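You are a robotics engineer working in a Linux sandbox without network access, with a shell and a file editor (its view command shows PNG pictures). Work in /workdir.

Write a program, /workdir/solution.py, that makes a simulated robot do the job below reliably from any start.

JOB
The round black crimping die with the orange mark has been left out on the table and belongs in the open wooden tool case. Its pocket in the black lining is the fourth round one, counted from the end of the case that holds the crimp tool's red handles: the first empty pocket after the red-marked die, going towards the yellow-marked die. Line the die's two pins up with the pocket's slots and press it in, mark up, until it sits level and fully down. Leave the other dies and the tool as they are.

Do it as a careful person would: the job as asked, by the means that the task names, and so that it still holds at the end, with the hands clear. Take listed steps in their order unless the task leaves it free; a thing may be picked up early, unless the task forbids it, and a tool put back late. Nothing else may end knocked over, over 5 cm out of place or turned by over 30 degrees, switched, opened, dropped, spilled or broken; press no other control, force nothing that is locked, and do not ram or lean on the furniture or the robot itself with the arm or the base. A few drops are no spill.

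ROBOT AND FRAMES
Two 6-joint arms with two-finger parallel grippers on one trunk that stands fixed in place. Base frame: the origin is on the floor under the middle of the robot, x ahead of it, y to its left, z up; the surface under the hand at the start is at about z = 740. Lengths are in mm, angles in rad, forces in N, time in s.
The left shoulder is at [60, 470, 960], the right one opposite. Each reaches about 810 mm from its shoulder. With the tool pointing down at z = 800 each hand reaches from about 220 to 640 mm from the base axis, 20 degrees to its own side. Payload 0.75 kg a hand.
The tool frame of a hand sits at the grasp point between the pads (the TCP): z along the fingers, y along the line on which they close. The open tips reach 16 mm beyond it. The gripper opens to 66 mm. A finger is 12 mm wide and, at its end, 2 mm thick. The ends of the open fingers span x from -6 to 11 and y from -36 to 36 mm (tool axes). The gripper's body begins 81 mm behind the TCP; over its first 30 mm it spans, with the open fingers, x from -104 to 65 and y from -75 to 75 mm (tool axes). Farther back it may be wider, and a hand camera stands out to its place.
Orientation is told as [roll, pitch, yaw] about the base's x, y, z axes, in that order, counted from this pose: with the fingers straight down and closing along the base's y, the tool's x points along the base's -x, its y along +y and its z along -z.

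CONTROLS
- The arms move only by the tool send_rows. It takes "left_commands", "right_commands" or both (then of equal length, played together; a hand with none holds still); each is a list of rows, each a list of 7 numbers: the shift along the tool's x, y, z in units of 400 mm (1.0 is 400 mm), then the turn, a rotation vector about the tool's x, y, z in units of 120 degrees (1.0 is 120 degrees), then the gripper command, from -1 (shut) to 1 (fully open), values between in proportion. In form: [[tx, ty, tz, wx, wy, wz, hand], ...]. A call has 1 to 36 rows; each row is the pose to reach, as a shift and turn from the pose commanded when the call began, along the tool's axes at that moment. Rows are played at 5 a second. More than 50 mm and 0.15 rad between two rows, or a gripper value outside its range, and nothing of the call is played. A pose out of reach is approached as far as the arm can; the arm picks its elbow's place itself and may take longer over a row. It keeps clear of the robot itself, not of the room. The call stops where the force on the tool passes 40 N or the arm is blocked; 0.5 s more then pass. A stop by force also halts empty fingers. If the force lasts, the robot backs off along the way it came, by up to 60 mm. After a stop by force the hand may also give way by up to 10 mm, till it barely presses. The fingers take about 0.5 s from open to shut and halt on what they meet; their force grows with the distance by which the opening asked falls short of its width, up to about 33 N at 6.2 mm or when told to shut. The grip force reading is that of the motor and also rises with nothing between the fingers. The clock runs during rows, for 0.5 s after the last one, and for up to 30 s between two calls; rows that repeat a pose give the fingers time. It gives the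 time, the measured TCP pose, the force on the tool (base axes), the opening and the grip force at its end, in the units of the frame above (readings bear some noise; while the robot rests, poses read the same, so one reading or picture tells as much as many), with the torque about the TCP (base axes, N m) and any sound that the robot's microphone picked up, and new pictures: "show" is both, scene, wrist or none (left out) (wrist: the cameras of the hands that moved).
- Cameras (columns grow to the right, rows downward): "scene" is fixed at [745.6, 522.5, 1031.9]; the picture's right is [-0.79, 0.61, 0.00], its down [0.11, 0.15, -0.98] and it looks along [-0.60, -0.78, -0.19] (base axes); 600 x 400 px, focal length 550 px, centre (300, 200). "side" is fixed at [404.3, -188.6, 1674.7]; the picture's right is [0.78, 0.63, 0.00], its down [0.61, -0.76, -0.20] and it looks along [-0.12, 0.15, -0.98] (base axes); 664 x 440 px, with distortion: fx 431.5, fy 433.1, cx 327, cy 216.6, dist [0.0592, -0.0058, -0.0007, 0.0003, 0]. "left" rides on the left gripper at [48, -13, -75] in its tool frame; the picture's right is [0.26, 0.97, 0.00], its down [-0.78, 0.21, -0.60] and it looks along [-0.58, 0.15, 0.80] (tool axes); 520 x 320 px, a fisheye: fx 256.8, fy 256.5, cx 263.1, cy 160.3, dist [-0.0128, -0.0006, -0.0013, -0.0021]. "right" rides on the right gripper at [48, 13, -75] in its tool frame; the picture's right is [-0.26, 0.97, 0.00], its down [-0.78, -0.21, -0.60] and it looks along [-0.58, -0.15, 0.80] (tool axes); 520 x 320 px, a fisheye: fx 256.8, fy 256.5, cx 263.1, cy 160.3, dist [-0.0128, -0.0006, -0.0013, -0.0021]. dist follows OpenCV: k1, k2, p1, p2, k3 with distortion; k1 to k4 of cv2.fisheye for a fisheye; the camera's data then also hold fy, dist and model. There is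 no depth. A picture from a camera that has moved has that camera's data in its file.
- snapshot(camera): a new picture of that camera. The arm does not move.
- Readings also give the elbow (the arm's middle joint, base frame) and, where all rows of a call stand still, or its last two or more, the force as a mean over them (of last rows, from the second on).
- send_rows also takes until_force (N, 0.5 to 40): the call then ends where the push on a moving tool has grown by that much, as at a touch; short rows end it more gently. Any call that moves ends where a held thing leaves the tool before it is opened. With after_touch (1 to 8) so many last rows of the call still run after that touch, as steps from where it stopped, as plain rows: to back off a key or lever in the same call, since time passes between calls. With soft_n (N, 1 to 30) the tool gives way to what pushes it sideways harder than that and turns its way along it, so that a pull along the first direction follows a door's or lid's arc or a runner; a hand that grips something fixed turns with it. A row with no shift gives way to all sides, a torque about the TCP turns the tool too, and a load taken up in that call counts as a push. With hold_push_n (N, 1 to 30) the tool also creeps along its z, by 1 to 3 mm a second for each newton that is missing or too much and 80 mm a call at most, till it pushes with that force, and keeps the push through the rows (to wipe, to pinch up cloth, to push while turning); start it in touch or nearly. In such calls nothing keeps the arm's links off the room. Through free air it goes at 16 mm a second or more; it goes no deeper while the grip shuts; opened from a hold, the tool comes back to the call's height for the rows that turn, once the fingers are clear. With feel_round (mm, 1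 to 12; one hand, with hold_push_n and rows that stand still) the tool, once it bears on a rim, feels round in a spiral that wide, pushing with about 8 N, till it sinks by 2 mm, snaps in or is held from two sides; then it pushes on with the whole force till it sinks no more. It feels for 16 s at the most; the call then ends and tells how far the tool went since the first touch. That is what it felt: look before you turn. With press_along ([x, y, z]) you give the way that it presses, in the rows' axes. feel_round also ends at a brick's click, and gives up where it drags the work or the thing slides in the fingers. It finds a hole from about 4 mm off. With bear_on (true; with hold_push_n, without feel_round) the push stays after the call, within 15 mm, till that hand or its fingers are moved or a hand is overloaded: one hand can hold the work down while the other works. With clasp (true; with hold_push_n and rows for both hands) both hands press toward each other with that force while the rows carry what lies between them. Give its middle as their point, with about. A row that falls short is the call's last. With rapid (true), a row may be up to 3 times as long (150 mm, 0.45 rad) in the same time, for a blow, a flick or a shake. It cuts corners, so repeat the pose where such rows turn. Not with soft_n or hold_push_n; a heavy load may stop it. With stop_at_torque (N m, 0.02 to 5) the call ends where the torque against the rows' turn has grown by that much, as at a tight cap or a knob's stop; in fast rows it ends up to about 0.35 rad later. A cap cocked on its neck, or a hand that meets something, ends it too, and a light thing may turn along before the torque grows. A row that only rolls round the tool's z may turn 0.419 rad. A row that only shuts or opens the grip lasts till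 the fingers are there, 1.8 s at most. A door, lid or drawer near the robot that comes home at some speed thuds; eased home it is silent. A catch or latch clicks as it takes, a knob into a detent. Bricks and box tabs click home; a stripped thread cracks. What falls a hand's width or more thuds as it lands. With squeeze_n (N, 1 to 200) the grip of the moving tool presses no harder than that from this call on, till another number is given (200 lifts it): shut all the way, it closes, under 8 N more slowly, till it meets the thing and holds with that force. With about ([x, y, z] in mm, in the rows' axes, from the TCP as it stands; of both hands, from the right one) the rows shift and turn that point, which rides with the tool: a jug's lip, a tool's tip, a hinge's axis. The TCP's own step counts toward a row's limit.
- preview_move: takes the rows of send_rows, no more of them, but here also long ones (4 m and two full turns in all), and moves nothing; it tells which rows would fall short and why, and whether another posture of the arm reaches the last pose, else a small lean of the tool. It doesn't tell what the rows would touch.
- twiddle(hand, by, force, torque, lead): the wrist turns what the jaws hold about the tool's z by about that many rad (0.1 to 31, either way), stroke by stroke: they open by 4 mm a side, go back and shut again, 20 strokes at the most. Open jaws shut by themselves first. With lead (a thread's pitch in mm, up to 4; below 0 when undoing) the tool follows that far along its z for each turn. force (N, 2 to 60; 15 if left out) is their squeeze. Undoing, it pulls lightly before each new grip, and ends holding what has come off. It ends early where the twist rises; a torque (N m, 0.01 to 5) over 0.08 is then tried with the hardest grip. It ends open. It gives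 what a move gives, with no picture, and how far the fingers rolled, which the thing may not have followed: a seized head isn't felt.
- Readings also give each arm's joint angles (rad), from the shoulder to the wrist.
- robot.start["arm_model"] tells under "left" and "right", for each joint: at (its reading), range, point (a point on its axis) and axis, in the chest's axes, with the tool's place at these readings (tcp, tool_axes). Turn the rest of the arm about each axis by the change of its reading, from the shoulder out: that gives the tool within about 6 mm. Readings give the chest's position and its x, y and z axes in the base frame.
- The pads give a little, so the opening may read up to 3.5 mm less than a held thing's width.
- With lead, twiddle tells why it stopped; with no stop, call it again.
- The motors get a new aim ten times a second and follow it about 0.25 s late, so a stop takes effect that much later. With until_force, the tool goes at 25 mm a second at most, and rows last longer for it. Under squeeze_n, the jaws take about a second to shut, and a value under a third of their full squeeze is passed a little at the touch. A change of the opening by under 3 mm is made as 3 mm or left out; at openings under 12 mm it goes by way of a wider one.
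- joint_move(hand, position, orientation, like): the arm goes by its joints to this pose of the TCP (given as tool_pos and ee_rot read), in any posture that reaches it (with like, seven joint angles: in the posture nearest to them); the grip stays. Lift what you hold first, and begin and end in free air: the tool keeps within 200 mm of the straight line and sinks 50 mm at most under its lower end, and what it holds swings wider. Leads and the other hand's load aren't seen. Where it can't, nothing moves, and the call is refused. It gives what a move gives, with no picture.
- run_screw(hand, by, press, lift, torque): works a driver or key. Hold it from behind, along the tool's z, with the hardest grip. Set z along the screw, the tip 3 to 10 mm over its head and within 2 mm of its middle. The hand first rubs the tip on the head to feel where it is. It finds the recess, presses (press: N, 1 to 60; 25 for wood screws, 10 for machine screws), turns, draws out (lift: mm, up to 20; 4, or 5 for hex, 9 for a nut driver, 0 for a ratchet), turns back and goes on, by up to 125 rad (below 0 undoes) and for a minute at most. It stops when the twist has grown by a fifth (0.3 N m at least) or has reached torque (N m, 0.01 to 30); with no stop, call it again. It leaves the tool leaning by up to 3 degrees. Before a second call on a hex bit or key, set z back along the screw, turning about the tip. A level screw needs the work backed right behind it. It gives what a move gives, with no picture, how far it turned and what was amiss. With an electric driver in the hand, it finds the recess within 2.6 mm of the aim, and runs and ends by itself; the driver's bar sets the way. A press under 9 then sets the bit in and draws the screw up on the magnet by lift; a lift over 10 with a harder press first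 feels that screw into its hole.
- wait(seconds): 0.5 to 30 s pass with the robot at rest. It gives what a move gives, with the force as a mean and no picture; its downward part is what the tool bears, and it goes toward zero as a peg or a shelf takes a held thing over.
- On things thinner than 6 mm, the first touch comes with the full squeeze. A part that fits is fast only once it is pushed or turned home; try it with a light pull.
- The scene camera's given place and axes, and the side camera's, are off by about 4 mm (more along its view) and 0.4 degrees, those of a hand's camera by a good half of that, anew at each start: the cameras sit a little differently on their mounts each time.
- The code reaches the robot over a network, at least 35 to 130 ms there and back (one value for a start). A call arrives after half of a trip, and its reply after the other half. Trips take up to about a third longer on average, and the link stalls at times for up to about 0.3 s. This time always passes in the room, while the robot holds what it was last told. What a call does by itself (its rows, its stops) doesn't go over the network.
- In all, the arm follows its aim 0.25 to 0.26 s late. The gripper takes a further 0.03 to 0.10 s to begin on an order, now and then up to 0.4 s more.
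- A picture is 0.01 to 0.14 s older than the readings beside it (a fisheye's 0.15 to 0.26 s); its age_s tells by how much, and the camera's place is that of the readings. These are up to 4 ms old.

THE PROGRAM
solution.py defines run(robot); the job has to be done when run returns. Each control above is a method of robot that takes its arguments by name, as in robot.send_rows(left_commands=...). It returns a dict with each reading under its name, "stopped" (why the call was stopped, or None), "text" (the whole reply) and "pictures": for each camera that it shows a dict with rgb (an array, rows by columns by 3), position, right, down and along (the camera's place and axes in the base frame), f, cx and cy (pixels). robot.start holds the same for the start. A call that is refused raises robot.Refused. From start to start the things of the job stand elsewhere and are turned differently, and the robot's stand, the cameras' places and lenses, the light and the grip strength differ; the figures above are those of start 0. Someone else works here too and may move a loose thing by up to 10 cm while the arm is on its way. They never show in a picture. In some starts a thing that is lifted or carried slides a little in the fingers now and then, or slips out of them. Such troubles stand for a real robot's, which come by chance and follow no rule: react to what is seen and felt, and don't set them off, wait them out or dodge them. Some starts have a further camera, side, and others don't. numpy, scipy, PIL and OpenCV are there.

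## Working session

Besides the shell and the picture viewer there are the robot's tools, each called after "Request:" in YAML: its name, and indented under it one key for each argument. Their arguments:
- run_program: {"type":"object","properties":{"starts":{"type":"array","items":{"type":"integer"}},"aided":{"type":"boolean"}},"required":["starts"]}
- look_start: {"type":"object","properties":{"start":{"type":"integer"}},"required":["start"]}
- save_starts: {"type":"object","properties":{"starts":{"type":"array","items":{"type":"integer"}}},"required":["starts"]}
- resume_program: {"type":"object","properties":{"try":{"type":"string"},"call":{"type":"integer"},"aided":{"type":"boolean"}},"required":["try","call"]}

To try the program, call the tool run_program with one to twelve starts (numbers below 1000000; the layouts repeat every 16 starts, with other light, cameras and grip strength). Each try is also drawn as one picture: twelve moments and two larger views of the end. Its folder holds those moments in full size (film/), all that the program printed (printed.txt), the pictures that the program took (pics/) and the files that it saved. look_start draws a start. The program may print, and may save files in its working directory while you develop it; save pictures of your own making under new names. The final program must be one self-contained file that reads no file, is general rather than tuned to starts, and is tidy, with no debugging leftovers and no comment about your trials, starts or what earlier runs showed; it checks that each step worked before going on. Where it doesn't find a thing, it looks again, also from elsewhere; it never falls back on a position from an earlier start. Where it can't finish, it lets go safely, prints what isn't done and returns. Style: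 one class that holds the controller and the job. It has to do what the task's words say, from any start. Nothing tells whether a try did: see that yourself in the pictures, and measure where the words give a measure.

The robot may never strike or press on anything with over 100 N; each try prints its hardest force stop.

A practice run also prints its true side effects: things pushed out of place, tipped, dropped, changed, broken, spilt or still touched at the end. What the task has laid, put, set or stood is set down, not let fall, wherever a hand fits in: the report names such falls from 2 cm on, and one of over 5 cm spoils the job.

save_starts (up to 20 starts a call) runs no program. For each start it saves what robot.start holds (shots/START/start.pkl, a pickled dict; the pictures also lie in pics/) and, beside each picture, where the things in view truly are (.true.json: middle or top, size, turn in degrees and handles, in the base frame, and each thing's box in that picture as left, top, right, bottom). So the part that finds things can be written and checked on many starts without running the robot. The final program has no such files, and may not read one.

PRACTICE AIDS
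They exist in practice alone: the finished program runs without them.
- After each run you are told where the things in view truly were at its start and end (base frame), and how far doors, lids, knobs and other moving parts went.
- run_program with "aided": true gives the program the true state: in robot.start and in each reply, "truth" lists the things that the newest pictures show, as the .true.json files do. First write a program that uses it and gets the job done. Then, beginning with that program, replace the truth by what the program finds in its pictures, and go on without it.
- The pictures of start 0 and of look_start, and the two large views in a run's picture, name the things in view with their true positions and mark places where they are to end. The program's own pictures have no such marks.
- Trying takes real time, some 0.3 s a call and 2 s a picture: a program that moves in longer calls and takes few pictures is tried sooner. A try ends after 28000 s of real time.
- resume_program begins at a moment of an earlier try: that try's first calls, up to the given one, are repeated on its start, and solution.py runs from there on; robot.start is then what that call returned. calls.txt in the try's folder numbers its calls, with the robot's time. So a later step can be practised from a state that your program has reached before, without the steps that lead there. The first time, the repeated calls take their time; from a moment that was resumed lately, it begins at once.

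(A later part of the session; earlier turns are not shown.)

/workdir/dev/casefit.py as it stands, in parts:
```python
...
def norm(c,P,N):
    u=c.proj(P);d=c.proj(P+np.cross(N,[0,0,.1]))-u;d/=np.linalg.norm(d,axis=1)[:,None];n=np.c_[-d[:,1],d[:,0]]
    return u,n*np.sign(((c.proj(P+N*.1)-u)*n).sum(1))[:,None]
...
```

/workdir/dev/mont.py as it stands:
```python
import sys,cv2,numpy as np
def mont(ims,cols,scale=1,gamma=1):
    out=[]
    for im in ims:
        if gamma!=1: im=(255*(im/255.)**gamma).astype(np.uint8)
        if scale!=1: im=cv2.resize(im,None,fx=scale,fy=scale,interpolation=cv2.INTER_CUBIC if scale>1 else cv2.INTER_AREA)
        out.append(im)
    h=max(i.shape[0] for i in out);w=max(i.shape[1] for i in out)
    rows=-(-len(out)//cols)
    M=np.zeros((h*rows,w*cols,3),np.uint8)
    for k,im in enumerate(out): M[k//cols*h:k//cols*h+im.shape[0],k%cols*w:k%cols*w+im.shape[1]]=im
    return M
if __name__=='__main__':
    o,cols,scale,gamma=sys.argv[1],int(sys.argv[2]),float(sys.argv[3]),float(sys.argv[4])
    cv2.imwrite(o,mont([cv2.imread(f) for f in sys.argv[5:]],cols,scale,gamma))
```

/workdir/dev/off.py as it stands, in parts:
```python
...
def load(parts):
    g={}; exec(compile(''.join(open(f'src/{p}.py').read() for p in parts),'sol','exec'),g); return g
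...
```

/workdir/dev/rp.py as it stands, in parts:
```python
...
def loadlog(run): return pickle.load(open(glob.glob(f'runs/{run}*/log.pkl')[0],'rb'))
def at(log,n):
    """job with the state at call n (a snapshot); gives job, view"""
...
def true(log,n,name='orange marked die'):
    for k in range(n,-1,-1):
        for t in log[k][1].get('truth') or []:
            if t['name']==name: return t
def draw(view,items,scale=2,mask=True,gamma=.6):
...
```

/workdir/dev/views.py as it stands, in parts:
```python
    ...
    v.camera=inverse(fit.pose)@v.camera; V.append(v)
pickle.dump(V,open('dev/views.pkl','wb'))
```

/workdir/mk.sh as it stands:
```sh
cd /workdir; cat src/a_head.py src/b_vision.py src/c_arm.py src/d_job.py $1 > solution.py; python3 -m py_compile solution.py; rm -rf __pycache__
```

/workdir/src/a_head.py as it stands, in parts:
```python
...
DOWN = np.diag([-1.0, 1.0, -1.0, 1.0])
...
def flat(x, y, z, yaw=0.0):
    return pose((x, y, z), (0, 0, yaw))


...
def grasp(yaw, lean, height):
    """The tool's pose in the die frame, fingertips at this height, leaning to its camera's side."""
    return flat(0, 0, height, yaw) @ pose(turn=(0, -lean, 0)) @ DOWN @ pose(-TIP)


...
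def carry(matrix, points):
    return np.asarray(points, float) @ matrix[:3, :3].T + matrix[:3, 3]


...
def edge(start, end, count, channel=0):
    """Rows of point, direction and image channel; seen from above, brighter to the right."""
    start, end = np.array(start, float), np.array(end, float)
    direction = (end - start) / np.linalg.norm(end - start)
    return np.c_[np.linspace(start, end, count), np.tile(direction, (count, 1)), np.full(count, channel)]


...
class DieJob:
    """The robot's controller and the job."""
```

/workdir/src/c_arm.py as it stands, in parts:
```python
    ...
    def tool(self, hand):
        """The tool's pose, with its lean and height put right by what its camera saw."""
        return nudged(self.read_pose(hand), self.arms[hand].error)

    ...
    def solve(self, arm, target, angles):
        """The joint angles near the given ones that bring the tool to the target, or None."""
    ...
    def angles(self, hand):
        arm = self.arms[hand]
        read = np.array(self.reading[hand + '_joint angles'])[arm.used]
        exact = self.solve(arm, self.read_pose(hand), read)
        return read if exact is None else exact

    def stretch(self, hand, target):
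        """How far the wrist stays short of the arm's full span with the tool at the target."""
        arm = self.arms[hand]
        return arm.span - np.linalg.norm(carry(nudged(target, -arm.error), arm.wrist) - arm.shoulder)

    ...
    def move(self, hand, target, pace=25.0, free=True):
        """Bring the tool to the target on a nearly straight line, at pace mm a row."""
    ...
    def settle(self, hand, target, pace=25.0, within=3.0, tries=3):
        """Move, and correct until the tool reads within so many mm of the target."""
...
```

Request:
run_program:
  starts: [1]
  aided: true

```text
start 1: the program ran to its end; ended at 36 s after 28 calls; force stops 1, the hardest at 40 N; side effects: die orange is still touched; picture: runs/006_start1/film.png
truly, at the start (base frame, mm): orange marked die middle [513.0, -208.0, 746.0], turned 55.0 degrees; fourth die pocket top [390.0, 177.0, 751.0], turned -90.0 degrees; red marked die middle [391.0, 213.0, 757.0], turned -90.0 degrees; yellow marked die middle [390.0, 102.0, 757.0], turned -90.0 degrees; crimp tool case middle [427.0, 145.0, 755.0], turned -90.0 degrees; crimp tool handle middle [439.0, 233.0, 759.0], turned to -0.0 degrees (shut 0.0, open 13.0); crimp gauge middle [466.0, 210.0, 753.0], turned -84.0 degrees; crimp tool middle [472.0, 145.0, 759.0], turned -90.0 degrees; locator die middle [382.0, 63.0, 757.0], turned -90.0 degrees; instruction sheet middle [586.0, 134.0, 824.0], its own corners [[642.0, -8.0, 876.0], [641.0, 276.0, 876.0], [530.0, 276.0, 772.0], [530.0, -8.0, 773.0]], 76% lying open; case lid middle [592.0, 144.0, 821.0], turned to 137.0 degrees (shut 0.0, open 137.0); crimp ram middle [455.0, 46.0, 758.0], slid to -0.0 (shut 0.0, open 4.0); spare screw packet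 middle [417.0, 28.0, 757.0], turned -90.0 degrees; test phone plug middle [416.0, 342.0, 749.0], turned -90.0 degrees; small hex key middle [393.0, -2.0, 752.0], turned -90.0 degrees; test phone cord middle [425.0, 379.0, 769.0]
truly, at the end (base frame, mm): orange marked die middle [425.0, 77.0, 803.0], turned 136.0 degrees; fourth die pocket top [390.0, 177.0, 751.0], turned -90.0 degrees; crimp ram middle [455.0, 46.0, 758.0], slid to -0.0 (shut 0.0, open 4.0); locator die middle [382.0, 63.0, 757.0], turned -90.0 degrees; yellow marked die middle [390.0, 102.0, 757.0], turned -90.0 degrees; spare screw packet middle [417.0, 28.0, 757.0], turned -90.0 degrees; crimp tool middle [472.0, 145.0, 759.0], turned -90.0 degrees; crimp tool case middle [427.0, 145.0, 755.0], turned -90.0 degrees; small hex key middle [393.0, -2.0, 752.0], turned -90.0 degrees; crimp gauge middle [466.0, 210.0, 753.0], turned -84.0 degrees; red marked die middle [391.0, 213.0, 757.0], turned -90.0 degrees; crimp tool handle middle [439.0, 233.0, 759.0], turned to -0.0 degrees (shut 0.0, open 13.0); instruction sheet middle [586.0, 134.0, 824.0], its own corners [[642.0, -8.0, 876.0], [641.0, 276.0, 876.0], [530.0, 276.0, 772.0], [530.0, -8.0, 773.0]], 76% lying open; case lid middle [592.0, 144.0, 821.0], turned to 137.0 degrees (shut 0.0, open 137.0); test phone cord middle [425.0, 379.0, 769.0]; test phone plug middle [416.0, 342.0, 749.0], turned -90.0 degrees
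truly, parts that move: crimp tool handle turns from 0 (shut) to 13 (open) degrees: -0 at the start, -0 to -0 on the way, -0 at the end; case lid turns from 0 (shut) to 137 (open) degrees: 137 at the start, 137 to 137 on the way, 137 at the end; crimp ram slides from 0 (shut) to 4 (open) mm: -0 at the start, -0 to -0 on the way, -0 at the end; phone hook switch slides from 0 (shut) to 8 (open) mm: 0 at the start, 0 to 0 on the way, 0 at the end; carton lid turns from 0 (shut) to 240 (open) degrees: 238.7 at the start, 238.7 to 238.7 on the way, 238.7 at the end; test set power switch turns from -14 (shut) to 14 (open) degrees: -14 at the start, -14 to -14 on the way, -14 at the end
13.0, -208.0, 746.0] 55.0 0 [740.0, 752.0]
2 calib True [ 46.3 -13.1 -75.8]
4 case left [387.8 174.7 762. ] rpy [ 0.   0.  -0.3] share 0.95 n 411 score 0.84 err [ 2.3 -1.4  0. ] -1.9 tip [-14.8 -19.1  66. ]
10 calib True [ 48.4  10.7 -74. ]
11 die [ 519.3 -212.8  740. ] rpy [  0.    0.  -38.1] share 0.84 n 116 score 0.93 err [-4.2  0.6  0. ] 2.7 tip [-16.6 -18.2  96.6]
11 plan [ 0. 15.  0.  0.] [  31. -102.    0.] rpy [ 0.  0. 45.]
14 die [ 515.6 -205.2  740. ] rpy [  0.    0.  -38.8] share 0.84 n 140 score 0.93 err [-5.1 -0.3 -0. ] -0.9 tip [-5.9 -4.2 48.3]
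16 die [ 513.6 -203.1  740. ] rpy [  0.    0.  -38.9] share 0.77 n 140 score 0.94 err [-4.1  0.5 -0. ] -0.7 tip [-3.8 -0.  23.8]
18 die [ 512.4 -201.6  740. ] rpy [  0.    0.  -38.8] share 0.74 n 147 score 0.93 err [-3.5  1.7  0. ] -0.7 tip [2.6 0.8 5.3]
   TRUE 19 [514.0, -208.0, 746.0] 55.0 0 [740.0, 752.0]
19 opening 28.7 32.9
20 held [ 1.3  0.1 20.3] rpy [-179.9   15.2 -179.5]
   TRUE 21 [512.0, -208.0, 780.0] 55.0 1 [773.0, 786.0]
   TRUE 22 [513.0, -207.0, 784.0] 55.0 1 [778.0, 790.0]
   TRUE 23 [513.0, -207.0, 784.0] 55.0 0 [778.0, 790.0]
23 held [ 1.2  0.1 20.5] rpy [-179.8   14.9 -179.5]
   TRUE 24 [426.0, 48.0, 799.0] 134.0 4 [792.0, 807.0]
   TRUE 25 [419.0, 61.0, 800.0] 139.0 4 [792.0, 808.0]
   TRUE 26 [419.0, 62.0, 795.0] 139.0 4 [787.0, 803.0]
   TRUE 27 [418.0, 62.0, 795.0] 139.0 4 [787.0, 803.0]
27 case right [393.1 188.6 762. ] rpy [ 0.   0.  -4.6] share 0.98 n 219 score 0.70 err [-3.   1.3  0. ] -3.8 tip [  31.7 -112.3   32. ]
27 die in case [  29.8 -114.5   27.3] rpy [-0.4 -0.8 48.3]
   STOP 28 stopped in row 5 (right hand): the force on the tool passed its limit at 40 N (the readings are from after the stop); the commanded pose is now the measured one | 
   TRUE 28 [426.0, 78.0, 805.0] 136.0 5 [797.0, 813.0]
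Traceback (most recent call last):
  File "solution.py", line 844, in run
    job.do()
    ~~~~~~^^
  File "solution.py", line 751, in do
    self.settle('right', self.case['right'] @ raised(spot, height) @ inverse(held), 15 if height > 20 else 5, 2.0)
    ~~~~~~~~~~~^^^^^^^^^^^^^^^^^^^^^^^^^^^^^^^^^^^^^^^^^^^^^^^^^^^^^^^^^^^^^^^^^^^^^^^^^^^^^^^^^^^^^^^^^^^^^^^^^^^
  File "solution.py", line 631, in settle
    raise Trouble('the %s hand was stopped: %s' % (hand, stopped))
<run_path>.Trouble: the right hand was stopped: stopped in row 5 (right hand): the force on the tool passed its limit at 40 N (the readings are from after the stop); the commanded pose is now the measured one
```

```bash
cd /workdir && cat > dev/tr.py <<'E'
exec(open('dev/rp.py').read())
np.set_printoptions(precision=1)
log=loadlog(sys.argv[1]); lo=int(sys.argv[2]); hi=int(sys.argv[3]) if len(sys.argv)>3 else 999
for n,(name,rep,st) in enumerate(log):
    if n<lo or n>hi or name!='send_rows': continue
    j,_=at(log,n); h='left' if 'left_commands' in st['kw'] else 'right'
    a=j.arms[h]; nx=log[n+1][2] if n+1<len(log) else st
    aim=nx['aim'][h]
    q=j.angles(h); qc=j.solve(a,aim,q)
    print(n,h[0],len(st['kw'][h+'_commands']),'t',rep['time'],np.array(rep[h+'_tool_pos']),'F',np.array(rep[h+'_ft_force']),'spare %.1f'%j.stretch(h,j.tool(h)),'aimspare %.1f'%(a.span-np.linalg.norm(carry(aim,a.wrist)-a.shoulder)),'q',np.degrees(q),'lead',None if qc is None else (1000*(qc-q)).round().astype(int),'op',rep[h+'_opening'], 'STOP' if rep['stopped'] else '')
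E
python3 dev/tr.py 006 1; python3 - <<'E'
import pickle
log=pickle.load(open('/workdir/runs/006_start1/log.pkl','rb'))
print(log[28][1]['text'])
E
ls runs/006_start1/film
```

```text
1 l 9 t 2.7 [378.1 135.9 915.3] F [ 1.8 -1.6  6.1] spare 187.9 aimspare 188.3 q [ 55.1  14.5 104.  -28.8  46.7  71.7] lead [ 2 13  2  5 -1 -4] op 66.1 
3 l 7 t 4.8 [375.4 155.7 845.6] F [-10.6  10.2   0.3] spare 154.3 aimspare 152.1 q [43.5 26.6 94.8  3.6 58.1 40.3] lead [  0  13 -11   3   9  -2] op 66.1 
5 l 5 t 6.6 [375.2 156.1 901.7] F [-0.9  1.5 -9.3] spare 139.4 aimspare 138.7 q [43.5 21.9 90.6  3.2 67.4 40.9] lead [  0 -24  -4  -1  -2   2] op 66.1 
6 l 7 t 8.6 [380.9 280.3 955.5] F [13.6 -8.3 -0.5] spare 185.4 aimspare 187.6 q [ 29.    5.6 103.3   3.2  70.9  27.8] lead [  4 -19  10  -6  -4   3] op 66.1 
7 l 3 t 9.8 [380.  280.1 951.8] F [ 0.6 -0.4  4.6] spare 186.7 aimspare 188.3 q [ 29.1   5.9 103.7   3.2  70.6  27.9] lead [ 8 14  7 -6 -7 11] op 66.1 
8 r 12 t 13.0 [ 496.9 -216.1  846.8] F [-16.2  -8.    2.5] spare 89.4 aimspare 90.6 q [30.  37.9 74.3  0.4 68.8 29.8] lead [ -1   4   7  -3 -20   0] op 66.1 
9 r 3 t 14.1 [ 497.5 -215.7  849.5] F [20.1 10.2 -2.6] spare 92.2 aimspare 93.1 q [30.2 37.1 75.3 -0.2 67.5 30.3] lead [  0 -28   6  -1  -4   0] op 66.1 
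12 r 11 t 17.4 [ 507.1 -202.8  807.9] F [1.4 2.2 4.6] spare 109.6 aimspare 110.6 q [ 35.1  39.2  81.2 -14.   52.9  81.2] lead [ 1 11  6 -6 -7  6] op 66.1 
13 r 2 t 18.3 [ 506.8 -203.4  804.9] F [-12.9  -7.3   2.9] spare 109.4 aimspare 108.6 q [ 35.1  39.6  81.2 -14.   53.   81.4] lead [-3 10 -4 -6 -7  6] op 66.1 
15 r 6 t 20.3 [ 509.5 -200.   780.3] F [-12.3  -7.    4.8] spare 106.4 aimspare 105.4 q [ 34.7  42.9  80.2 -12.7  50.6  81.7] lead [-3 11 -6 -1 -3  0] op 66.1 
17 r 5 t 22.0 [ 513.9 -201.7  761.8] F [-4.  -3.3  5.1] spare 104.7 aimspare 104.3 q [ 34.8  45.4  79.6 -14.9  48.6  83.2] lead [ 4 12 -2 -9 -2  9] op 66.1 
19 r 4 t 23.8 [ 513.9 -201.6  761.5] F [-12.9  -9.    3.6] spare 104.2 aimspare 104.3 q [ 34.9  45.5  79.5 -15.1  48.9  83.5] lead [ 2 10  1 -4 -5  4] op 28.7 
21 r 8 t 26.1 [ 512.1 -202.5  795.4] F [ 2.7  1.3 -9.8] spare 103.4 aimspare 102.4 q [ 34.9  41.7  79.2 -14.3  53.4  82.2] lead [  1 -32  -6   2   5  -6] op 28.7 
22 r 2 t 27.1 [ 513.4 -201.3  799.6] F [ -1.2  -0.1 -10.5] spare 102.2 aimspare 102.2 q [ 34.9  41.5  78.8 -14.   53.7  81.9] lead [ -3 -38   0  -2  -1  -1] op 28.7 
24 r 20 t 31.8 [421.8  58.9 817.3] F [-14.4 -22.3   1.4] spare 24.2 aimspare 25.0 q [56.9 58.  43.7 -4.8 60.5 19.1] lead [  2  -2   9   8 -10  -6] op 28.7 
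25 r 2 t 32.8 [415.3  72.5 817.8] F [-10.4 -17.5   1.1] spare 18.2 aimspare 18.9 q [57.9 60.2 39.4 -4.3 62.1 15.1] lead [  2  -2  10   9 -12  -2] op 28.7 
26 r 2 t 33.8 [414.2  72.9 813.5] F [3.9 6.6 3.8] spare 18.8 aimspare 20.2 q [58.  60.4 39.9 -4.3 61.5 15.4] lead [  0  -4  18  15 -12  -5] op 28.7 
28 r 5 t 36.0 [422.2  89.3 822.6] F [-1.2 -1.4  2.9] spare 2.3 aimspare 20.2 q [58.4 68.9 21.3 -4.7 70.8 18.6] lead [  -6 -153  342   21 -175  -62] op 28.7 STOP
time: 36.0
left_tool_pos: [378.8, 280.2, 948.6]
left_ee_rot: [-0.04, 0.035, -0.004]
left_ft_force: [1.4, 1.0, 0.5]
left_moment: [0.08, 0.19, 0.01]
left_opening: 66.1
left_gripper_force: 0.1
left_joint angles: [0.51, 0.108, 0.0, 1.817, 0.054, 1.229, 0.487]
left_elbow: [140.0, 425.0, 1252.0]
right_tool_pos: [422.2, 89.3, 822.6]
right_ee_rot: [0.028, -0.34, 0.702]
right_ft_force: [-1.2, -1.4, 2.9]
right_moment: [-0.2, 0.19, -0.05]
right_opening: 28.7
right_gripper_force: 32.5
right_joint angles: [1.019, 1.201, 0.0, 0.377, -0.084, 1.232, 0.326]
right_elbow: [218.0, -213.0, 1012.9]
right joints allow a turn about the tool's z of: [2.618, -3.316]
chest position: [-0.2, -0.0, 959.8]
chest axes: [[1.0, 0.0, 0.0], [0.0, 1.0, 0.0], [0.0, 0.0, 1.0]]
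stops so far: 1, the hardest at 40 N
stopped in row 5 (right hand): the force on the tool passed its limit at 40 N (the readings are from after the stop); the commanded pose is now the measured one
00_0s.png
01_7s.png
02_7s.png
03_13s.png
04_13s.png
05_18s.png
06_18s.png
07_24s.png
08_24s.png
09_32s.png
10_32s.png
11_36s.png
```

View /workdir/runs/006_start1/film.png

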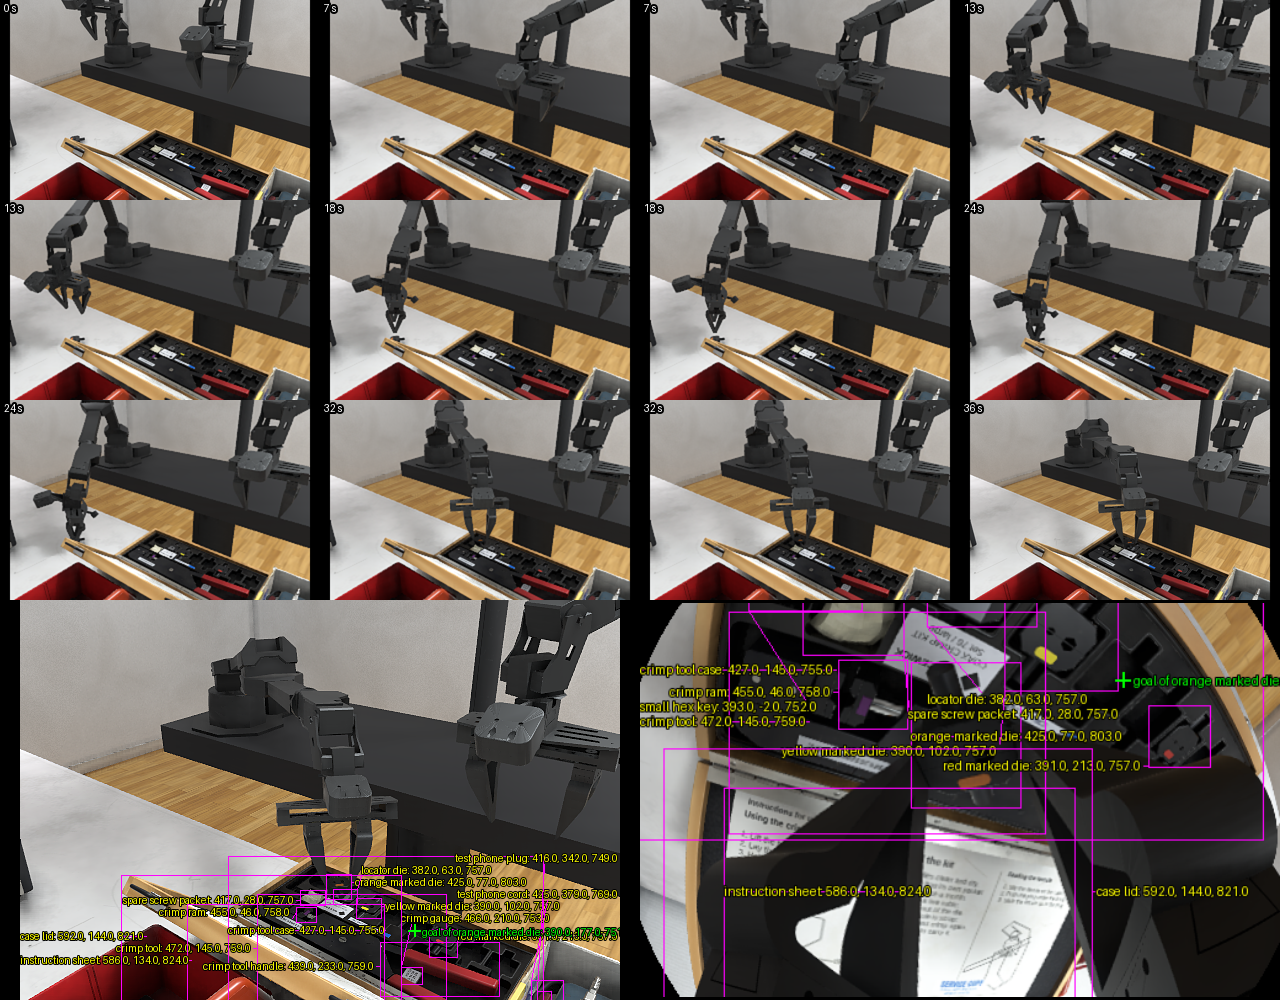

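```bash
cd /workdir && cat > /tmp/t.py <<'E'
exec(open('dev/rp.py').read())
st=pickle.load(open('shots/0/start.pkl','rb'))
j=DieJob(SimpleNamespace(start=st))
for px,py in product((390,440,490),(77,127,177)):
    case=flat(px,py,762); out=[]
    for x,y in ((31,-108),(31,-90),(31,-55),(31,-20),(-1,-113)):
        best=None
        for yaw in np.radians(np.arange(30,151,10)):
            spot=case@flat(x,y,0,yaw)
            R=[l for l in range(0,61) if j.stretch('right',spot@grasp(0,np.radians(l),4.5))>25]
            L=[l for l in range(0,61) for s in (0,np.pi) if j.stretch('left',spot@grasp(s,np.radians(l),5.5))>20]
            if R and L and (best is None or max(R[0],1.5*L[0])+.1*(R[0]+L[0])<best[0]): best=(max(R[0],1.5*L[0])+.1*(R[0]+L[0]),R[0],L[0],round(np.degrees(yaw)))
        out.append(best and best[1:])
    print(px,py,out,'pocket',[l for l in range(0,61) if j.stretch('left',case@grasp(0,np.radians(l),5.5))>20][0], j.stretch('left',case@grasp(0,0,5.5)).round())
E
python3 /tmp/t.py
```

```text
390 77 [(0, 10, 110), (2, 6, 100), (9, 0, 40), (17, 0, 40), (0, 6, 100)] pocket 0 90.0
390 127 [(8, 0, 50), (12, 0, 50), (20, 0, 50), (29, 0, 50), (2, 0, 40)] pocket 0 127.0
390 177 [(20, 0, 40), (24, 0, 50), (33, 0, 50), (43, 0, 60), (14, 0, 40)] pocket 0 162.0
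440 77 [(27, 18, 120), (23, 15, 110), (20, 11, 80), (25, 0, 50), (0, 14, 110)] pocket 0 57.0
440 127 [(20, 12, 80), (21, 14, 60), (29, 0, 40), (38, 0, 50), (10, 7, 60)] pocket 0 91.0
440 177 [(28, 0, 50), (32, 0, 50), (42, 0, 50), (54, 0, 60), (21, 0, 50)] pocket 0 123.0
490 77 [(33, 34, 100), (42, 29, 100), (42, 25, 90), (44, 20, 80), (23, 24, 110)] pocket 0 21.0
490 127 [(40, 26, 90), (38, 27, 80), (42, 26, 30), (50, 4, 60), (26, 17, 90)] pocket 0 53.0
490 177 [(42, 25, 70), (47, 13, 70), (55, 0, 50), None, (30, 8, 60)] pocket 0 83.0
```

```bash
cd /workdir && cat > /tmp/t.py <<'E'
import json,glob,numpy as np
np.set_printoptions(suppress=True,linewidth=200,precision=1)
for i in range(16):
    T={}
    for f in glob.glob(f'shots/{i}/pics/*.true.json'):
        for t in json.load(open(f))['things']: T[t['name']]=t
    c=np.array(T['red marked die']['centre'])-[1,36,-5]
    d=T['orange marked die']
    print(i,c[:2],'die',d['centre'],np.array(d['centre'])[:2]-c[:2],d['yaw']-90,[(k,np.array(t.get('centre',[0,0,0]))[:2]-c[:2]) for k,t in T.items() if 'test set' in k])
    if i in (1,11): print({k:{a:b for a,b in t.items() if a not in('box','name')} for k,t in T.items() if not any(w in k for w in ('die','crimp'))})
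E
python3 /tmp/t.py; python3 dev/mont.py ov.png 4 0.75 0.8 shots/{0,2,4,6,8,10,11,12,13,14,15,5}/pics/*_right.png
```

```text
0 [390.  77.] die [461.0, -288.0, 746.0] [  71. -365.] -143.0 [('test set power switch', array([ 241., -543.]))]
1 [390. 177.] die [513.0, -208.0, 746.0] [ 123. -385.] -35.0 []
{'instruction sheet': {'centre': [586.0, 134.0, 824.0], 'corners': [[642.0, -8.0, 876.0], [641.0, 276.0, 876.0], [530.0, 276.0, 772.0], [530.0, -8.0, 773.0]], 'top_z': 876.0, 'own_corners': [[642.0, -8.0, 876.0], [641.0, 276.0, 876.0], [530.0, 276.0, 772.0], [530.0, -8.0, 773.0]], 'lies_open': 0.76}, 'case lid': {'centre': [592.0, 144.0, 821.0], 'handles': [[655.0, 145.0, 882.0]], 'moves': 'turns', 'axis': [0.0, 1.0, 0.0], 'pivot': [518.0, 145.0, 770.0], 'now': 137.0, 'shut_open': [0.0, 137.0]}, 'spare screw packet': {'centre': [417.0, 28.0, 757.0], 'size': [27.0, 28.0, 13.0], 'yaw': -90.0, 'tilt': 0, 'foot_top_z': [751.0, 764.0]}, 'test phone plug': {'centre': [416.0, 342.0, 749.0], 'size': [12.0, 12.0, 40.0], 'yaw': -90.0, 'tilt': 90, 'foot_top_z': [743.0, 755.0]}, 'small hex key': {'centre': [393.0, -2.0, 752.0], 'size': [19.0, 54.0, 3.0], 'yaw': -90.0, 'tilt': 0, 'foot_top_z': [751.0, 754.0]}, 'test phone cord': {'centre': [425.0, 379.0, 769.0], 'corners': [[465.0, 348.0, 777.0], [470.0, 416.0, 782.0], [381.0, 415.0, 762.0], [380.0, 349.0, 747.0]], 'top_z': 782.0}}
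2 [440. 127.] die [608.0, -224.0, 746.0] [ 168. -351.] 45.0 []
3 [440. 127.] die [564.0, -249.0, 746.0] [ 124. -376.] -129.0 [('test set power switch', array([ 241., -543.]))]
4 [390. 127.] die [550.0, -267.0, 746.0] [ 160. -394.] -160.0 [('test set power switch', array([ 241., -543.]))]
5 [440. 177.] die [479.0, -172.0, 746.0] [  39. -349.] -98.0 []
6 [440.  77.] die [542.0, -311.0, 746.0] [ 102. -388.] 78.0 [('test set power switch', array([ 241., -543.]))]
7 [440.  77.] die [563.0, -268.0, 746.0] [ 123. -345.] 18.0 [('test set power switch', array([ 241., -543.]))]
8 [440. 127.] die [525.0, -298.0, 746.0] [  85. -425.] -45.0 []
9 [440. 127.] die [536.0, -300.0, 746.0] [  96. -427.] -104.0 [('test set power switch', array([ 241., -543.]))]
10 [490. 177.] die [569.0, -142.0, 746.0] [  79. -319.] -84.0 []
11 [490.  77.] die [672.0, -260.0, 746.0] [ 182. -337.] 72.0 []
{'small hex key': {'centre': [493.0, -102.0, 752.0], 'size': [19.0, 54.0, 3.0], 'yaw': -90.0, 'tilt': 0, 'foot_top_z': [751.0, 754.0]}, 'spare screw packet': {'centre': [517.0, -72.0, 757.0], 'size': [27.0, 28.0, 13.0], 'yaw': -90.0, 'tilt': 0, 'foot_top_z': [751.0, 764.0]}, 'test phone cord': {'centre': [525.0, 279.0, 769.0], 'corners': [[565.0, 248.0, 777.0], [570.0, 316.0, 782.0], [481.0, 315.0, 762.0], [480.0, 249.0, 747.0]], 'top_z': 782.0}, 'red jumper wire': {'centre': [531.0, 261.0, 745.0], 'corners': [[601.0, 238.0, 745.0], [489.0, 308.0, 745.0], [492.0, 260.0, 745.0], [601.0, 238.0, 745.0]], 'top_z': 745.0}, 'phone hook switch': {'centre': [600.0, 290.0, 780.0], 'moves': 'slides', 'axis': [0.0, -1.0, 0.0], 'now': 0.0, 'shut_open': [0.0, 8.0]}, 'phone carton': {'centre': [593.0, 279.0, 775.0], 'size': [102.0, 247.0, 70.0], 'yaw': -90.0, 'tilt': 0, 'foot_top_z': [740.0, 810.0]}}
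12 [440.  77.] die [484.0, -271.0, 746.0] [  44. -348.] 59.0 []
13 [390. 127.] die [552.0, -218.0, 746.0] [ 162. -345.] -166.0 [('test set power switch', array([ 241., -543.]))]
14 [490.  77.] die [529.0, -262.0, 746.0] [  39. -339.] -61.0 []
15 [490. 127.] die [582.0, -238.0, 746.0] [  92. -365.] -185.0 []
```

View /workdir/ov.png

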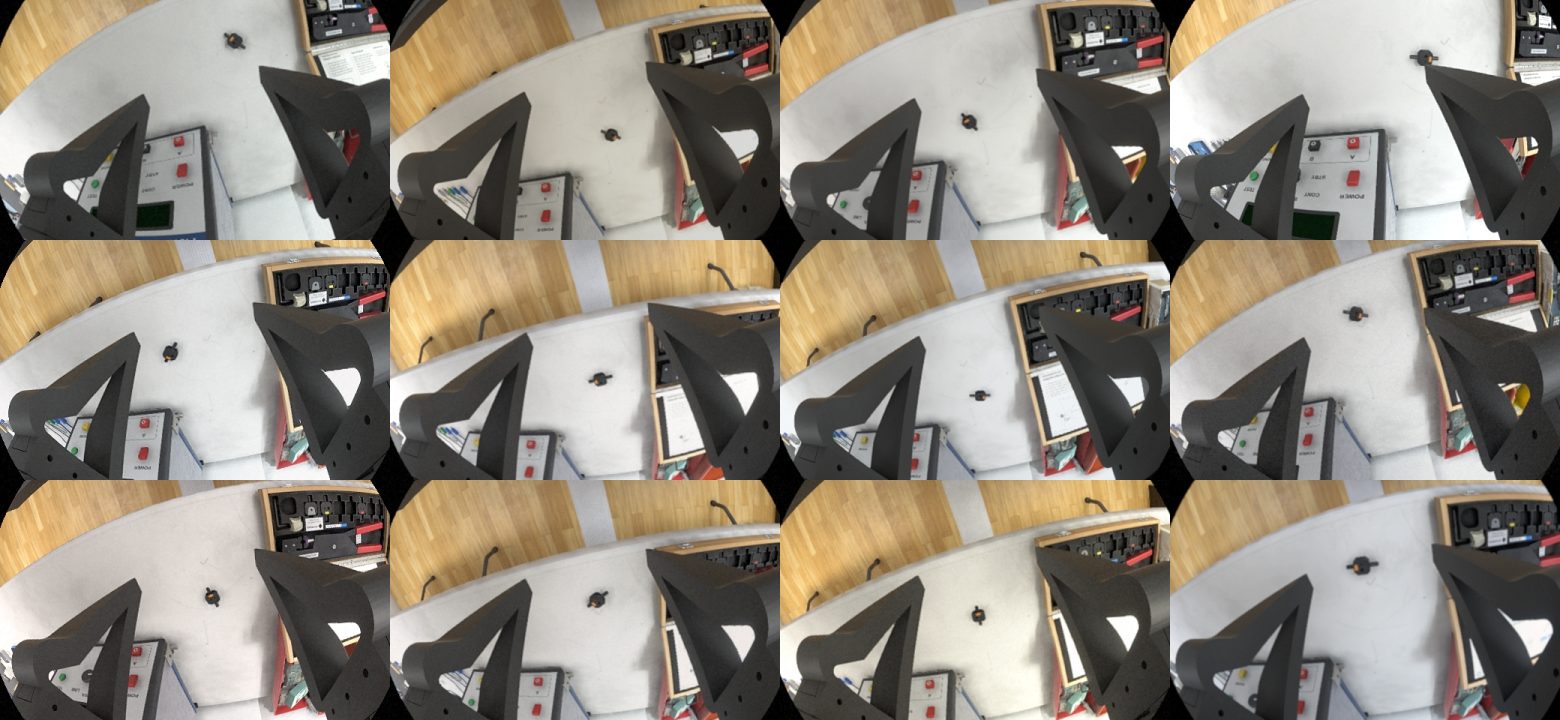

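```bash
cd /workdir && cat > dev/e5.py <<'E'

def do(self):
    for hand, sg in (('right', 1), ('left', -1)):
        arm = self.arms[hand]
        d = np.array([np.cos(.9), sg * np.sin(.9), 0])
        def at(spare, z=930):
            lo, hi = 300, 800
            for _ in range(30):
                r = (lo + hi) / 2
                T = flat(*(arm.shoulder + d * r)[:2], z, sg * .9) @ grasp(0, .4, 0)
                lo, hi = (r, hi) if self.stretch(hand, T) > spare else (lo, r)
            return T
        other = 'left' if hand == 'right' else 'right'
        self.settle(other, flat(330, 380 * sg, 1040) @ DOWN, tries=1)
        self.settle(hand, at(100), tries=1)
        out = []
        for s0, s1 in ((80, 60), (55, 40), (40, 30), (30, 20), (22, 12)):
            self.move(hand, at(s0), 8)
            r = []
            for s, pace in ((s1, 4), (s0, 4), (s1, 12), (s0, 12)):
                st = self.move(hand, at(s), pace)
                r.append('%d:%d%s' % (self.stretch(hand, self.tool(hand)), np.linalg.norm(self.reading[hand + '_ft_force']), '!' if st else ''))
            out.append(' '.join(r))
        print(hand, ' | '.join(out))
        self.settle(hand, at(100, 1000), tries=1)
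DieJob.do = do
def run(robot): DieJob(robot).do()
E
bash mk.sh dev/e5.py
```

```text
(no output)
```

Request:
run_program:
  starts: [10,11,15]
  aided: true

```text
start 10: the program ran to its end; ended at 93 s after 56 calls; force stops 2, the hardest at 40 N; side effects: none; picture: runs/007_start10/film.png
truly, at the start (base frame, mm): orange marked die middle [569.0, -142.0, 746.0], turned 6.0 degrees; fourth die pocket top [490.0, 177.0, 751.0], turned -90.0 degrees; red marked die middle [491.0, 213.0, 757.0], turned -90.0 degrees; yellow marked die middle [490.0, 102.0, 757.0], turned -90.0 degrees; crimp tool handle middle [539.0, 233.0, 759.0], turned to -0.0 degrees (shut 0.0, open 13.0); small hex key middle [493.0, -2.0, 752.0], turned -90.0 degrees; crimp tool case middle [527.0, 144.0, 755.0], turned -90.0 degrees; locator die middle [482.0, 63.0, 757.0], turned -90.0 degrees; crimp gauge middle [566.0, 210.0, 753.0], turned -84.0 degrees; spare screw packet middle [517.0, 28.0, 757.0], turned -90.0 degrees; crimp tool middle [572.0, 145.0, 759.0], turned -90.0 degrees; test phone cord middle [525.0, 379.0, 769.0]; crimp ram middle [555.0, 45.0, 758.0], slid to -0.0 (shut 0.0, open 4.0); red jumper wire middle [531.0, 361.0, 745.0]; instruction sheet middle [686.0, 134.0, 824.0], its own corners [[742.0, -8.0, 876.0], [742.0, 276.0, 876.0], [630.0, 276.0, 772.0], [630.0, -8.0, 773.0]], 76% lying open; case lid middle [692.0, 144.0, 821.0], turned to 137.0 degrees (shut 0.0, open 137.0)
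truly, at the end (base frame, mm): orange marked die middle [569.0, -142.0, 746.0], turned 6.0 degrees; fourth die pocket top [490.0, 177.0, 751.0], turned -90.0 degrees; locator die middle [482.0, 63.0, 757.0], turned -90.0 degrees; yellow marked die middle [490.0, 102.0, 757.0], turned -90.0 degrees; spare screw packet middle [517.0, 28.0, 757.0], turned -90.0 degrees; small hex key middle [493.0, -2.0, 752.0], turned -90.0 degrees; crimp ram middle [555.0, 45.0, 758.0], slid to -0.0 (shut 0.0, open 4.0); crimp tool case middle [527.0, 144.0, 755.0], turned -90.0 degrees; red marked die middle [491.0, 213.0, 757.0], turned -90.0 degrees; crimp tool middle [572.0, 145.0, 759.0], turned -90.0 degrees; crimp tool handle middle [539.0, 233.0, 759.0], turned to -0.0 degrees (shut 0.0, open 13.0); crimp gauge middle [566.0, 210.0, 753.0], turned -84.0 degrees; instruction sheet middle [686.0, 134.0, 824.0], its own corners [[742.0, -8.0, 876.0], [742.0, 276.0, 876.0], [630.0, 276.0, 772.0], [630.0, -8.0, 773.0]], 76% lying open; case lid middle [692.0, 144.0, 821.0], turned to 137.0 degrees (shut 0.0, open 137.0); second case latch middle [767.0, 21.0, 900.0], turned to 84.0 degrees (shut 0.0, open 110.0); test phone cord middle [525.0, 379.0, 769.0]
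truly, parts that move: crimp tool handle turns from 0 (shut) to 13 (open) degrees: -0 at the start, -0 to -0 on the way, -0 at the end; crimp ram slides from 0 (shut) to 4 (open) mm: -0 at the start, -0 to -0 on the way, -0 at the end; case lid turns from 0 (shut) to 137 (open) degrees: 137 at the start, 137 to 137 on the way, 137 at the end; phone hook switch slides from 0 (shut) to 8 (open) mm: 0 at the start, 0 to 0 on the way, 0 at the end; carton lid turns from 0 (shut) to 240 (open) degrees: 238.7 at the start, 238.7 to 238.7 on the way, 238.7 at the end; gun lever turns from 0 (shut) to 20 (open) degrees: -0 at the start, -0 to -0 on the way, -0 at the end; second case latch turns from 0 (shut) to 110 (open) degrees: 84 at the start, 84 to 84 on the way, 84 at the end; zero key slides from 0 (shut) to 2 (open) mm: -0 at the start, -0 to -0 on the way, -0 at the end
right 62:26 76:25 60:25 79:25 | 39:30 53:30 41:30 53:29 | 31:32 37:32 29:31 41:31 | 21:35 27:35 20:35 29:35 | 12:37 20:37 12:35 21:37
left 60:26 78:27 60:26 78:26 | 41:30 53:30 40:30 54:30 | 32:31 39:34 29:32 38:34 | 19:36 29:37 21:36 29:37 | 13:22 16:35! 13:37 16:34!

start 11: the program ran to its end; ended at 92 s after 56 calls; force stops 1, the hardest at 40 N; side effects: none; picture: runs/007_start11/film.png
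truly, at the start (base frame, mm): orange marked die middle [672.0, -260.0, 746.0], turned 162.0 degrees; fourth die pocket top [490.0, 77.0, 751.0], turned -90.0 degrees; red marked die middle [491.0, 113.0, 757.0], turned -90.0 degrees; small hex key middle [493.0, -102.0, 752.0], turned -90.0 degrees; yellow marked die middle [490.0, 2.0, 757.0], turned -90.0 degrees; crimp tool handle middle [539.0, 133.0, 759.0], turned to -0.0 degrees (shut 0.0, open 13.0); crimp tool case middle [527.0, 44.0, 755.0], turned -90.0 degrees; spare screw packet middle [517.0, -72.0, 757.0], turned -90.0 degrees; locator die middle [482.0, -37.0, 757.0], turned -90.0 degrees; crimp gauge middle [566.0, 110.0, 753.0], turned -84.0 degrees; test phone cord middle [525.0, 279.0, 769.0]; crimp ram middle [555.0, -55.0, 758.0], slid to -0.0 (shut 0.0, open 4.0); red jumper wire middle [531.0, 261.0, 745.0]; crimp tool middle [572.0, 45.0, 759.0], turned -90.0 degrees; phone hook switch middle [600.0, 290.0, 780.0], slid to 0.0 (shut 0.0, open 8.0); phone carton middle [593.0, 279.0, 775.0], turned -90.0 degrees
truly, at the end (base frame, mm): orange marked die middle [672.0, -260.0, 746.0], turned 162.0 degrees; fourth die pocket top [490.0, 77.0, 751.0], turned -90.0 degrees; yellow marked die middle [490.0, 2.0, 757.0], turned -90.0 degrees; red marked die middle [491.0, 113.0, 757.0], turned -90.0 degrees; locator die middle [482.0, -37.0, 757.0], turned -90.0 degrees; crimp tool case middle [527.0, 44.0, 755.0], turned -90.0 degrees; crimp tool handle middle [539.0, 133.0, 759.0], turned to -0.0 degrees (shut 0.0, open 13.0); spare screw packet middle [517.0, -72.0, 757.0], turned -90.0 degrees; crimp tool middle [572.0, 45.0, 759.0], turned -90.0 degrees; crimp gauge middle [566.0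, 110.0, 753.0], turned -84.0 degrees; crimp ram middle [555.0, -55.0, 758.0], slid to -0.0 (shut 0.0, open 4.0); small hex key middle [493.0, -102.0, 752.0], turned -90.0 degrees; instruction sheet middle [686.0, 34.0, 824.0], its own corners [[742.0, -108.0, 876.0], [742.0, 176.0, 876.0], [630.0, 176.0, 772.0], [630.0, -108.0, 773.0]], 76% lying open; test phone cord middle [525.0, 279.0, 769.0]; case lid middle [692.0, 44.0, 821.0], turned to 137.0 degrees (shut 0.0, open 137.0); red jumper wire middle [531.0, 261.0, 745.0]
truly, parts that move: crimp tool handle turns from 0 (shut) to 13 (open) degrees: -0 at the start, -0 to -0 on the way, -0 at the end; crimp ram slides from 0 (shut) to 4 (open) mm: -0 at the start, -0 to -0 on the way, -0 at the end; phone hook switch slides from 0 (shut) to 8 (open) mm: 0 at the start, 0 to 0 on the way, 0 at the end; gun lever turns from 0 (shut) to 20 (open) degrees: -0 at the start, -0 to -0 on the way, -0 at the end; carton lid turns from 0 (shut) to 240 (open) degrees: 238.7 at the start, 238.7 to 238.7 on the way, 238.7 at the end; case lid turns from 0 (shut) to 137 (open) degrees: 137 at the start, 137 to 137 on the way, 137 at the end; outer fold of the carton lid turns from -58 (shut) to 150 (open) degrees: 0.7 at the start, 0.7 to 0.7 on the way, 0.7 at the end; star key slides from 0 (shut) to 2 (open) mm: -0 at the start, -0 to -0 on the way, -0 at the end
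right 60:26 79:23 60:25 78:26 | 40:29 53:30 39:24 54:29 | 30:31 39:33 29:30 39:33 | 21:34 28:36 19:35 30:36 | 12:36 16:34! 11:37 20:38
left 59:22 80:25 59:21 81:24 | 40:22 54:28 40:26 54:28 | 29:26 39:31 30:28 39:30 | 21:30 29:33 20:30 30:33 | 11:32 21:35 11:31 22:35

start 15: the program ran to its end; ended at 95 s after 56 calls; force stops 0; side effects: none; picture: runs/007_start15/film.png
truly, at the start (base frame, mm): orange marked die middle [582.0, -238.0, 746.0], turned -95.0 degrees; fourth die pocket top [490.0, 127.0, 751.0], turned -90.0 degrees; yellow marked die middle [490.0, 52.0, 757.0], turned -90.0 degrees; locator die middle [482.0, 13.0, 757.0], turned -90.0 degrees; red marked die middle [491.0, 163.0, 757.0], turned -90.0 degrees; crimp tool case middle [527.0, 94.0, 755.0], turned -90.0 degrees; small hex key middle [493.0, -52.0, 752.0], turned -90.0 degrees; spare screw packet middle [517.0, -22.0, 757.0], turned -90.0 degrees; crimp tool handle middle [539.0, 183.0, 759.0], turned to -0.0 degrees (shut 0.0, open 13.0); crimp ram middle [555.0, -5.0, 758.0], slid to -0.0 (shut 0.0, open 4.0); crimp tool middle [572.0, 95.0, 759.0], turned -90.0 degrees; crimp gauge middle [566.0, 160.0, 753.0], turned -84.0 degrees; instruction sheet middle [686.0, 84.0, 824.0], its own corners [[742.0, -58.0, 876.0], [742.0, 226.0, 876.0], [630.0, 226.0, 772.0], [630.0, -58.0, 773.0]], 76% lying open; test phone cord middle [525.0, 329.0, 769.0]; case lid middle [692.0, 94.0, 821.0], turned to 137.0 degrees (shut 0.0, open 137.0); red jumper wire middle [531.0, 311.0, 745.0]
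truly, at the end (base frame, mm): orange marked die middle [582.0, -238.0, 746.0], turned -95.0 degrees; fourth die pocket top [490.0, 127.0, 751.0], turned -90.0 degrees; yellow marked die middle [490.0, 52.0, 757.0], turned -90.0 degrees; locator die middle [482.0, 13.0, 757.0], turned -90.0 degrees; red marked die middle [491.0, 163.0, 757.0], turned -90.0 degrees; crimp tool case middle [527.0, 94.0, 755.0], turned -90.0 degrees; spare screw packet middle [517.0, -22.0, 757.0], turned -90.0 degrees; small hex key middle [493.0, -52.0, 752.0], turned -90.0 degrees; crimp ram middle [555.0, -5.0, 758.0], slid to -0.0 (shut 0.0, open 4.0); crimp tool middle [572.0, 95.0, 759.0], turned -90.0 degrees; crimp tool handle middle [539.0, 183.0, 759.0], turned to -0.0 degrees (shut 0.0, open 13.0); crimp gauge middle [566.0, 160.0, 753.0], turned -84.0 degrees; instruction sheet middle [686.0, 84.0, 824.0], its own corners [[742.0, -58.0, 876.0], [742.0, 226.0, 876.0], [630.0, 226.0, 772.0], [630.0, -58.0, 773.0]], 76% lying open; case lid middle [692.0, 94.0, 821.0], turned to 137.0 degrees (shut 0.0, open 137.0); test phone cord middle [525.0, 329.0, 769.0]; red jumper wire middle [531.0, 311.0, 745.0]
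truly, parts that move: crimp tool handle turns from 0 (shut) to 13 (open) degrees: -0 at the start, -0 to -0 on the way, -0 at the end; crimp ram slides from 0 (shut) to 4 (open) mm: -0 at the start, -0 to -0 on the way, -0 at the end; case lid turns from 0 (shut) to 137 (open) degrees: 137 at the start, 137 to 137 on the way, 137 at the end; gun lever turns from 0 (shut) to 20 (open) degrees: -0 at the start, -0 to -0 on the way, -0 at the end; carton lid turns from 0 (shut) to 240 (open) degrees: 238.7 at the start, 238.7 to 238.7 on the way, 238.7 at the end; second case latch turns from 0 (shut) to 110 (open) degrees: 84 at the start, 84 to 84 on the way, 84 at the end; outer fold of the carton lid turns from -58 (shut) to 150 (open) degrees: 0.7 at the start, 0.7 to 0.7 on the way, 0.7 at the end; test set power switch turns from -14 (shut) to 14 (open) degrees: -14 at the start, -14 to -14 on the way, -14 at the end
right 60:24 78:27 60:26 80:26 | 41:30 52:30 40:29 54:30 | 30:32 38:34 30:29 39:33 | 20:35 29:36 18:35 30:35 | 12:36 20:38 10:37 22:39
left 59:24 80:26 59:23 79:26 | 40:27 53:28 40:27 55:21 | 29:23 41:31 29:30 39:30 | 20:31 30:34 20:31 29:32 | 13:34 21:36 12:29 21:36
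```

```bash
cd /workdir && cat > /tmp/t.py <<'E'
exec(open('dev/rp.py').read())
st=pickle.load(open('shots/0/start.pkl','rb'))
j=DieJob(SimpleNamespace(start=st))
for px,py in product((390,440,490),(77,127,177)):
    case=flat(px,py,762); out=[]
    for sides,spots in (((0,np.pi),[(28,-108),(28,-95),(31,-75),(31,-55),(31,-20)]),((np.pi/2,-np.pi/2),[(28,-115),(28,-108),(28,-95),(31,-75),(31,-55),(31,-20)]),((0,np.pi),[(0,-113),(0,-75)])):
      best=None
      for x,y in spots:
        for yaw in np.radians(np.arange(0,180,10)):
            spot=case@flat(x,y,0,yaw)
            R=sorted(l for l in range(0,61,2) for s in sides if j.stretch('right',spot@grasp(s,np.radians(l),4.5))>28)
            L=sorted(l for l in range(0,61,2) for s in (0,np.pi) if j.stretch('left',spot@grasp(s,np.radians(l),5.5))>28)
            if R and L:
                c=max(R[0],1.3*L[0])+.1*(R[0]+L[0])
                if best is None or c<best[0]: best=(c,R[0],L[0],round(np.degrees(yaw)),y)
      out.append(best and best[1:])
    print(px,py,out,'pocket',[l for l in range(0,61) if j.stretch('left',case@grasp(0,np.radians(l),5.5))>28][0])
V=pickle.load(open('dev/views.pkl','rb'))
V=[v for v in V[:-3] if v.hand=='right']
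x0,y0,z=195,-505,140
box=np.vstack([edge((x0,y0,z),(x0+200,y0,z),30),edge((x0,y0,z),(x0,y0-200,z),30),edge((x0,y0,z),(x0,y0,-22),20),edge((x0,y0,-22),(x0+200,y0,-22),30)])
cv2.imwrite('ov.png',mont([draw(v,[(np.eye(4),box,(0,255,0))],1.4,False) for v in V[:4]],2))
E
python3 /tmp/t.py
```

```text
390 77 [(8, 6, 90, -75), (6, 6, 110, -75), (0, 0, 0, -75)] pocket 0
390 127 [(10, 0, 20, -108), (8, 2, 110, -115), (4, 0, 10, -113)] pocket 0
390 177 [(20, 0, 50, -108), (18, 0, 140, -115), (16, 0, 40, -113)] pocket 0
440 77 [(22, 16, 80, -55), (18, 10, 140, -55), (12, 10, 90, -75)] pocket 0
440 127 [(20, 16, 80, -108), (16, 12, 130, -115), (12, 10, 70, -113)] pocket 0
440 177 [(28, 0, 50, -108), (28, 0, 130, -115), (22, 0, 50, -113)] pocket 0
490 77 [(44, 30, 90, -55), (28, 20, 130, -55), (26, 24, 90, -75)] pocket 3
490 127 [(42, 28, 90, -108), (26, 20, 130, -115), (28, 20, 90, -113)] pocket 0
490 177 [(42, 32, 70, -108), (36, 12, 140, -115), (32, 24, 60, -113)] pocket 0
```

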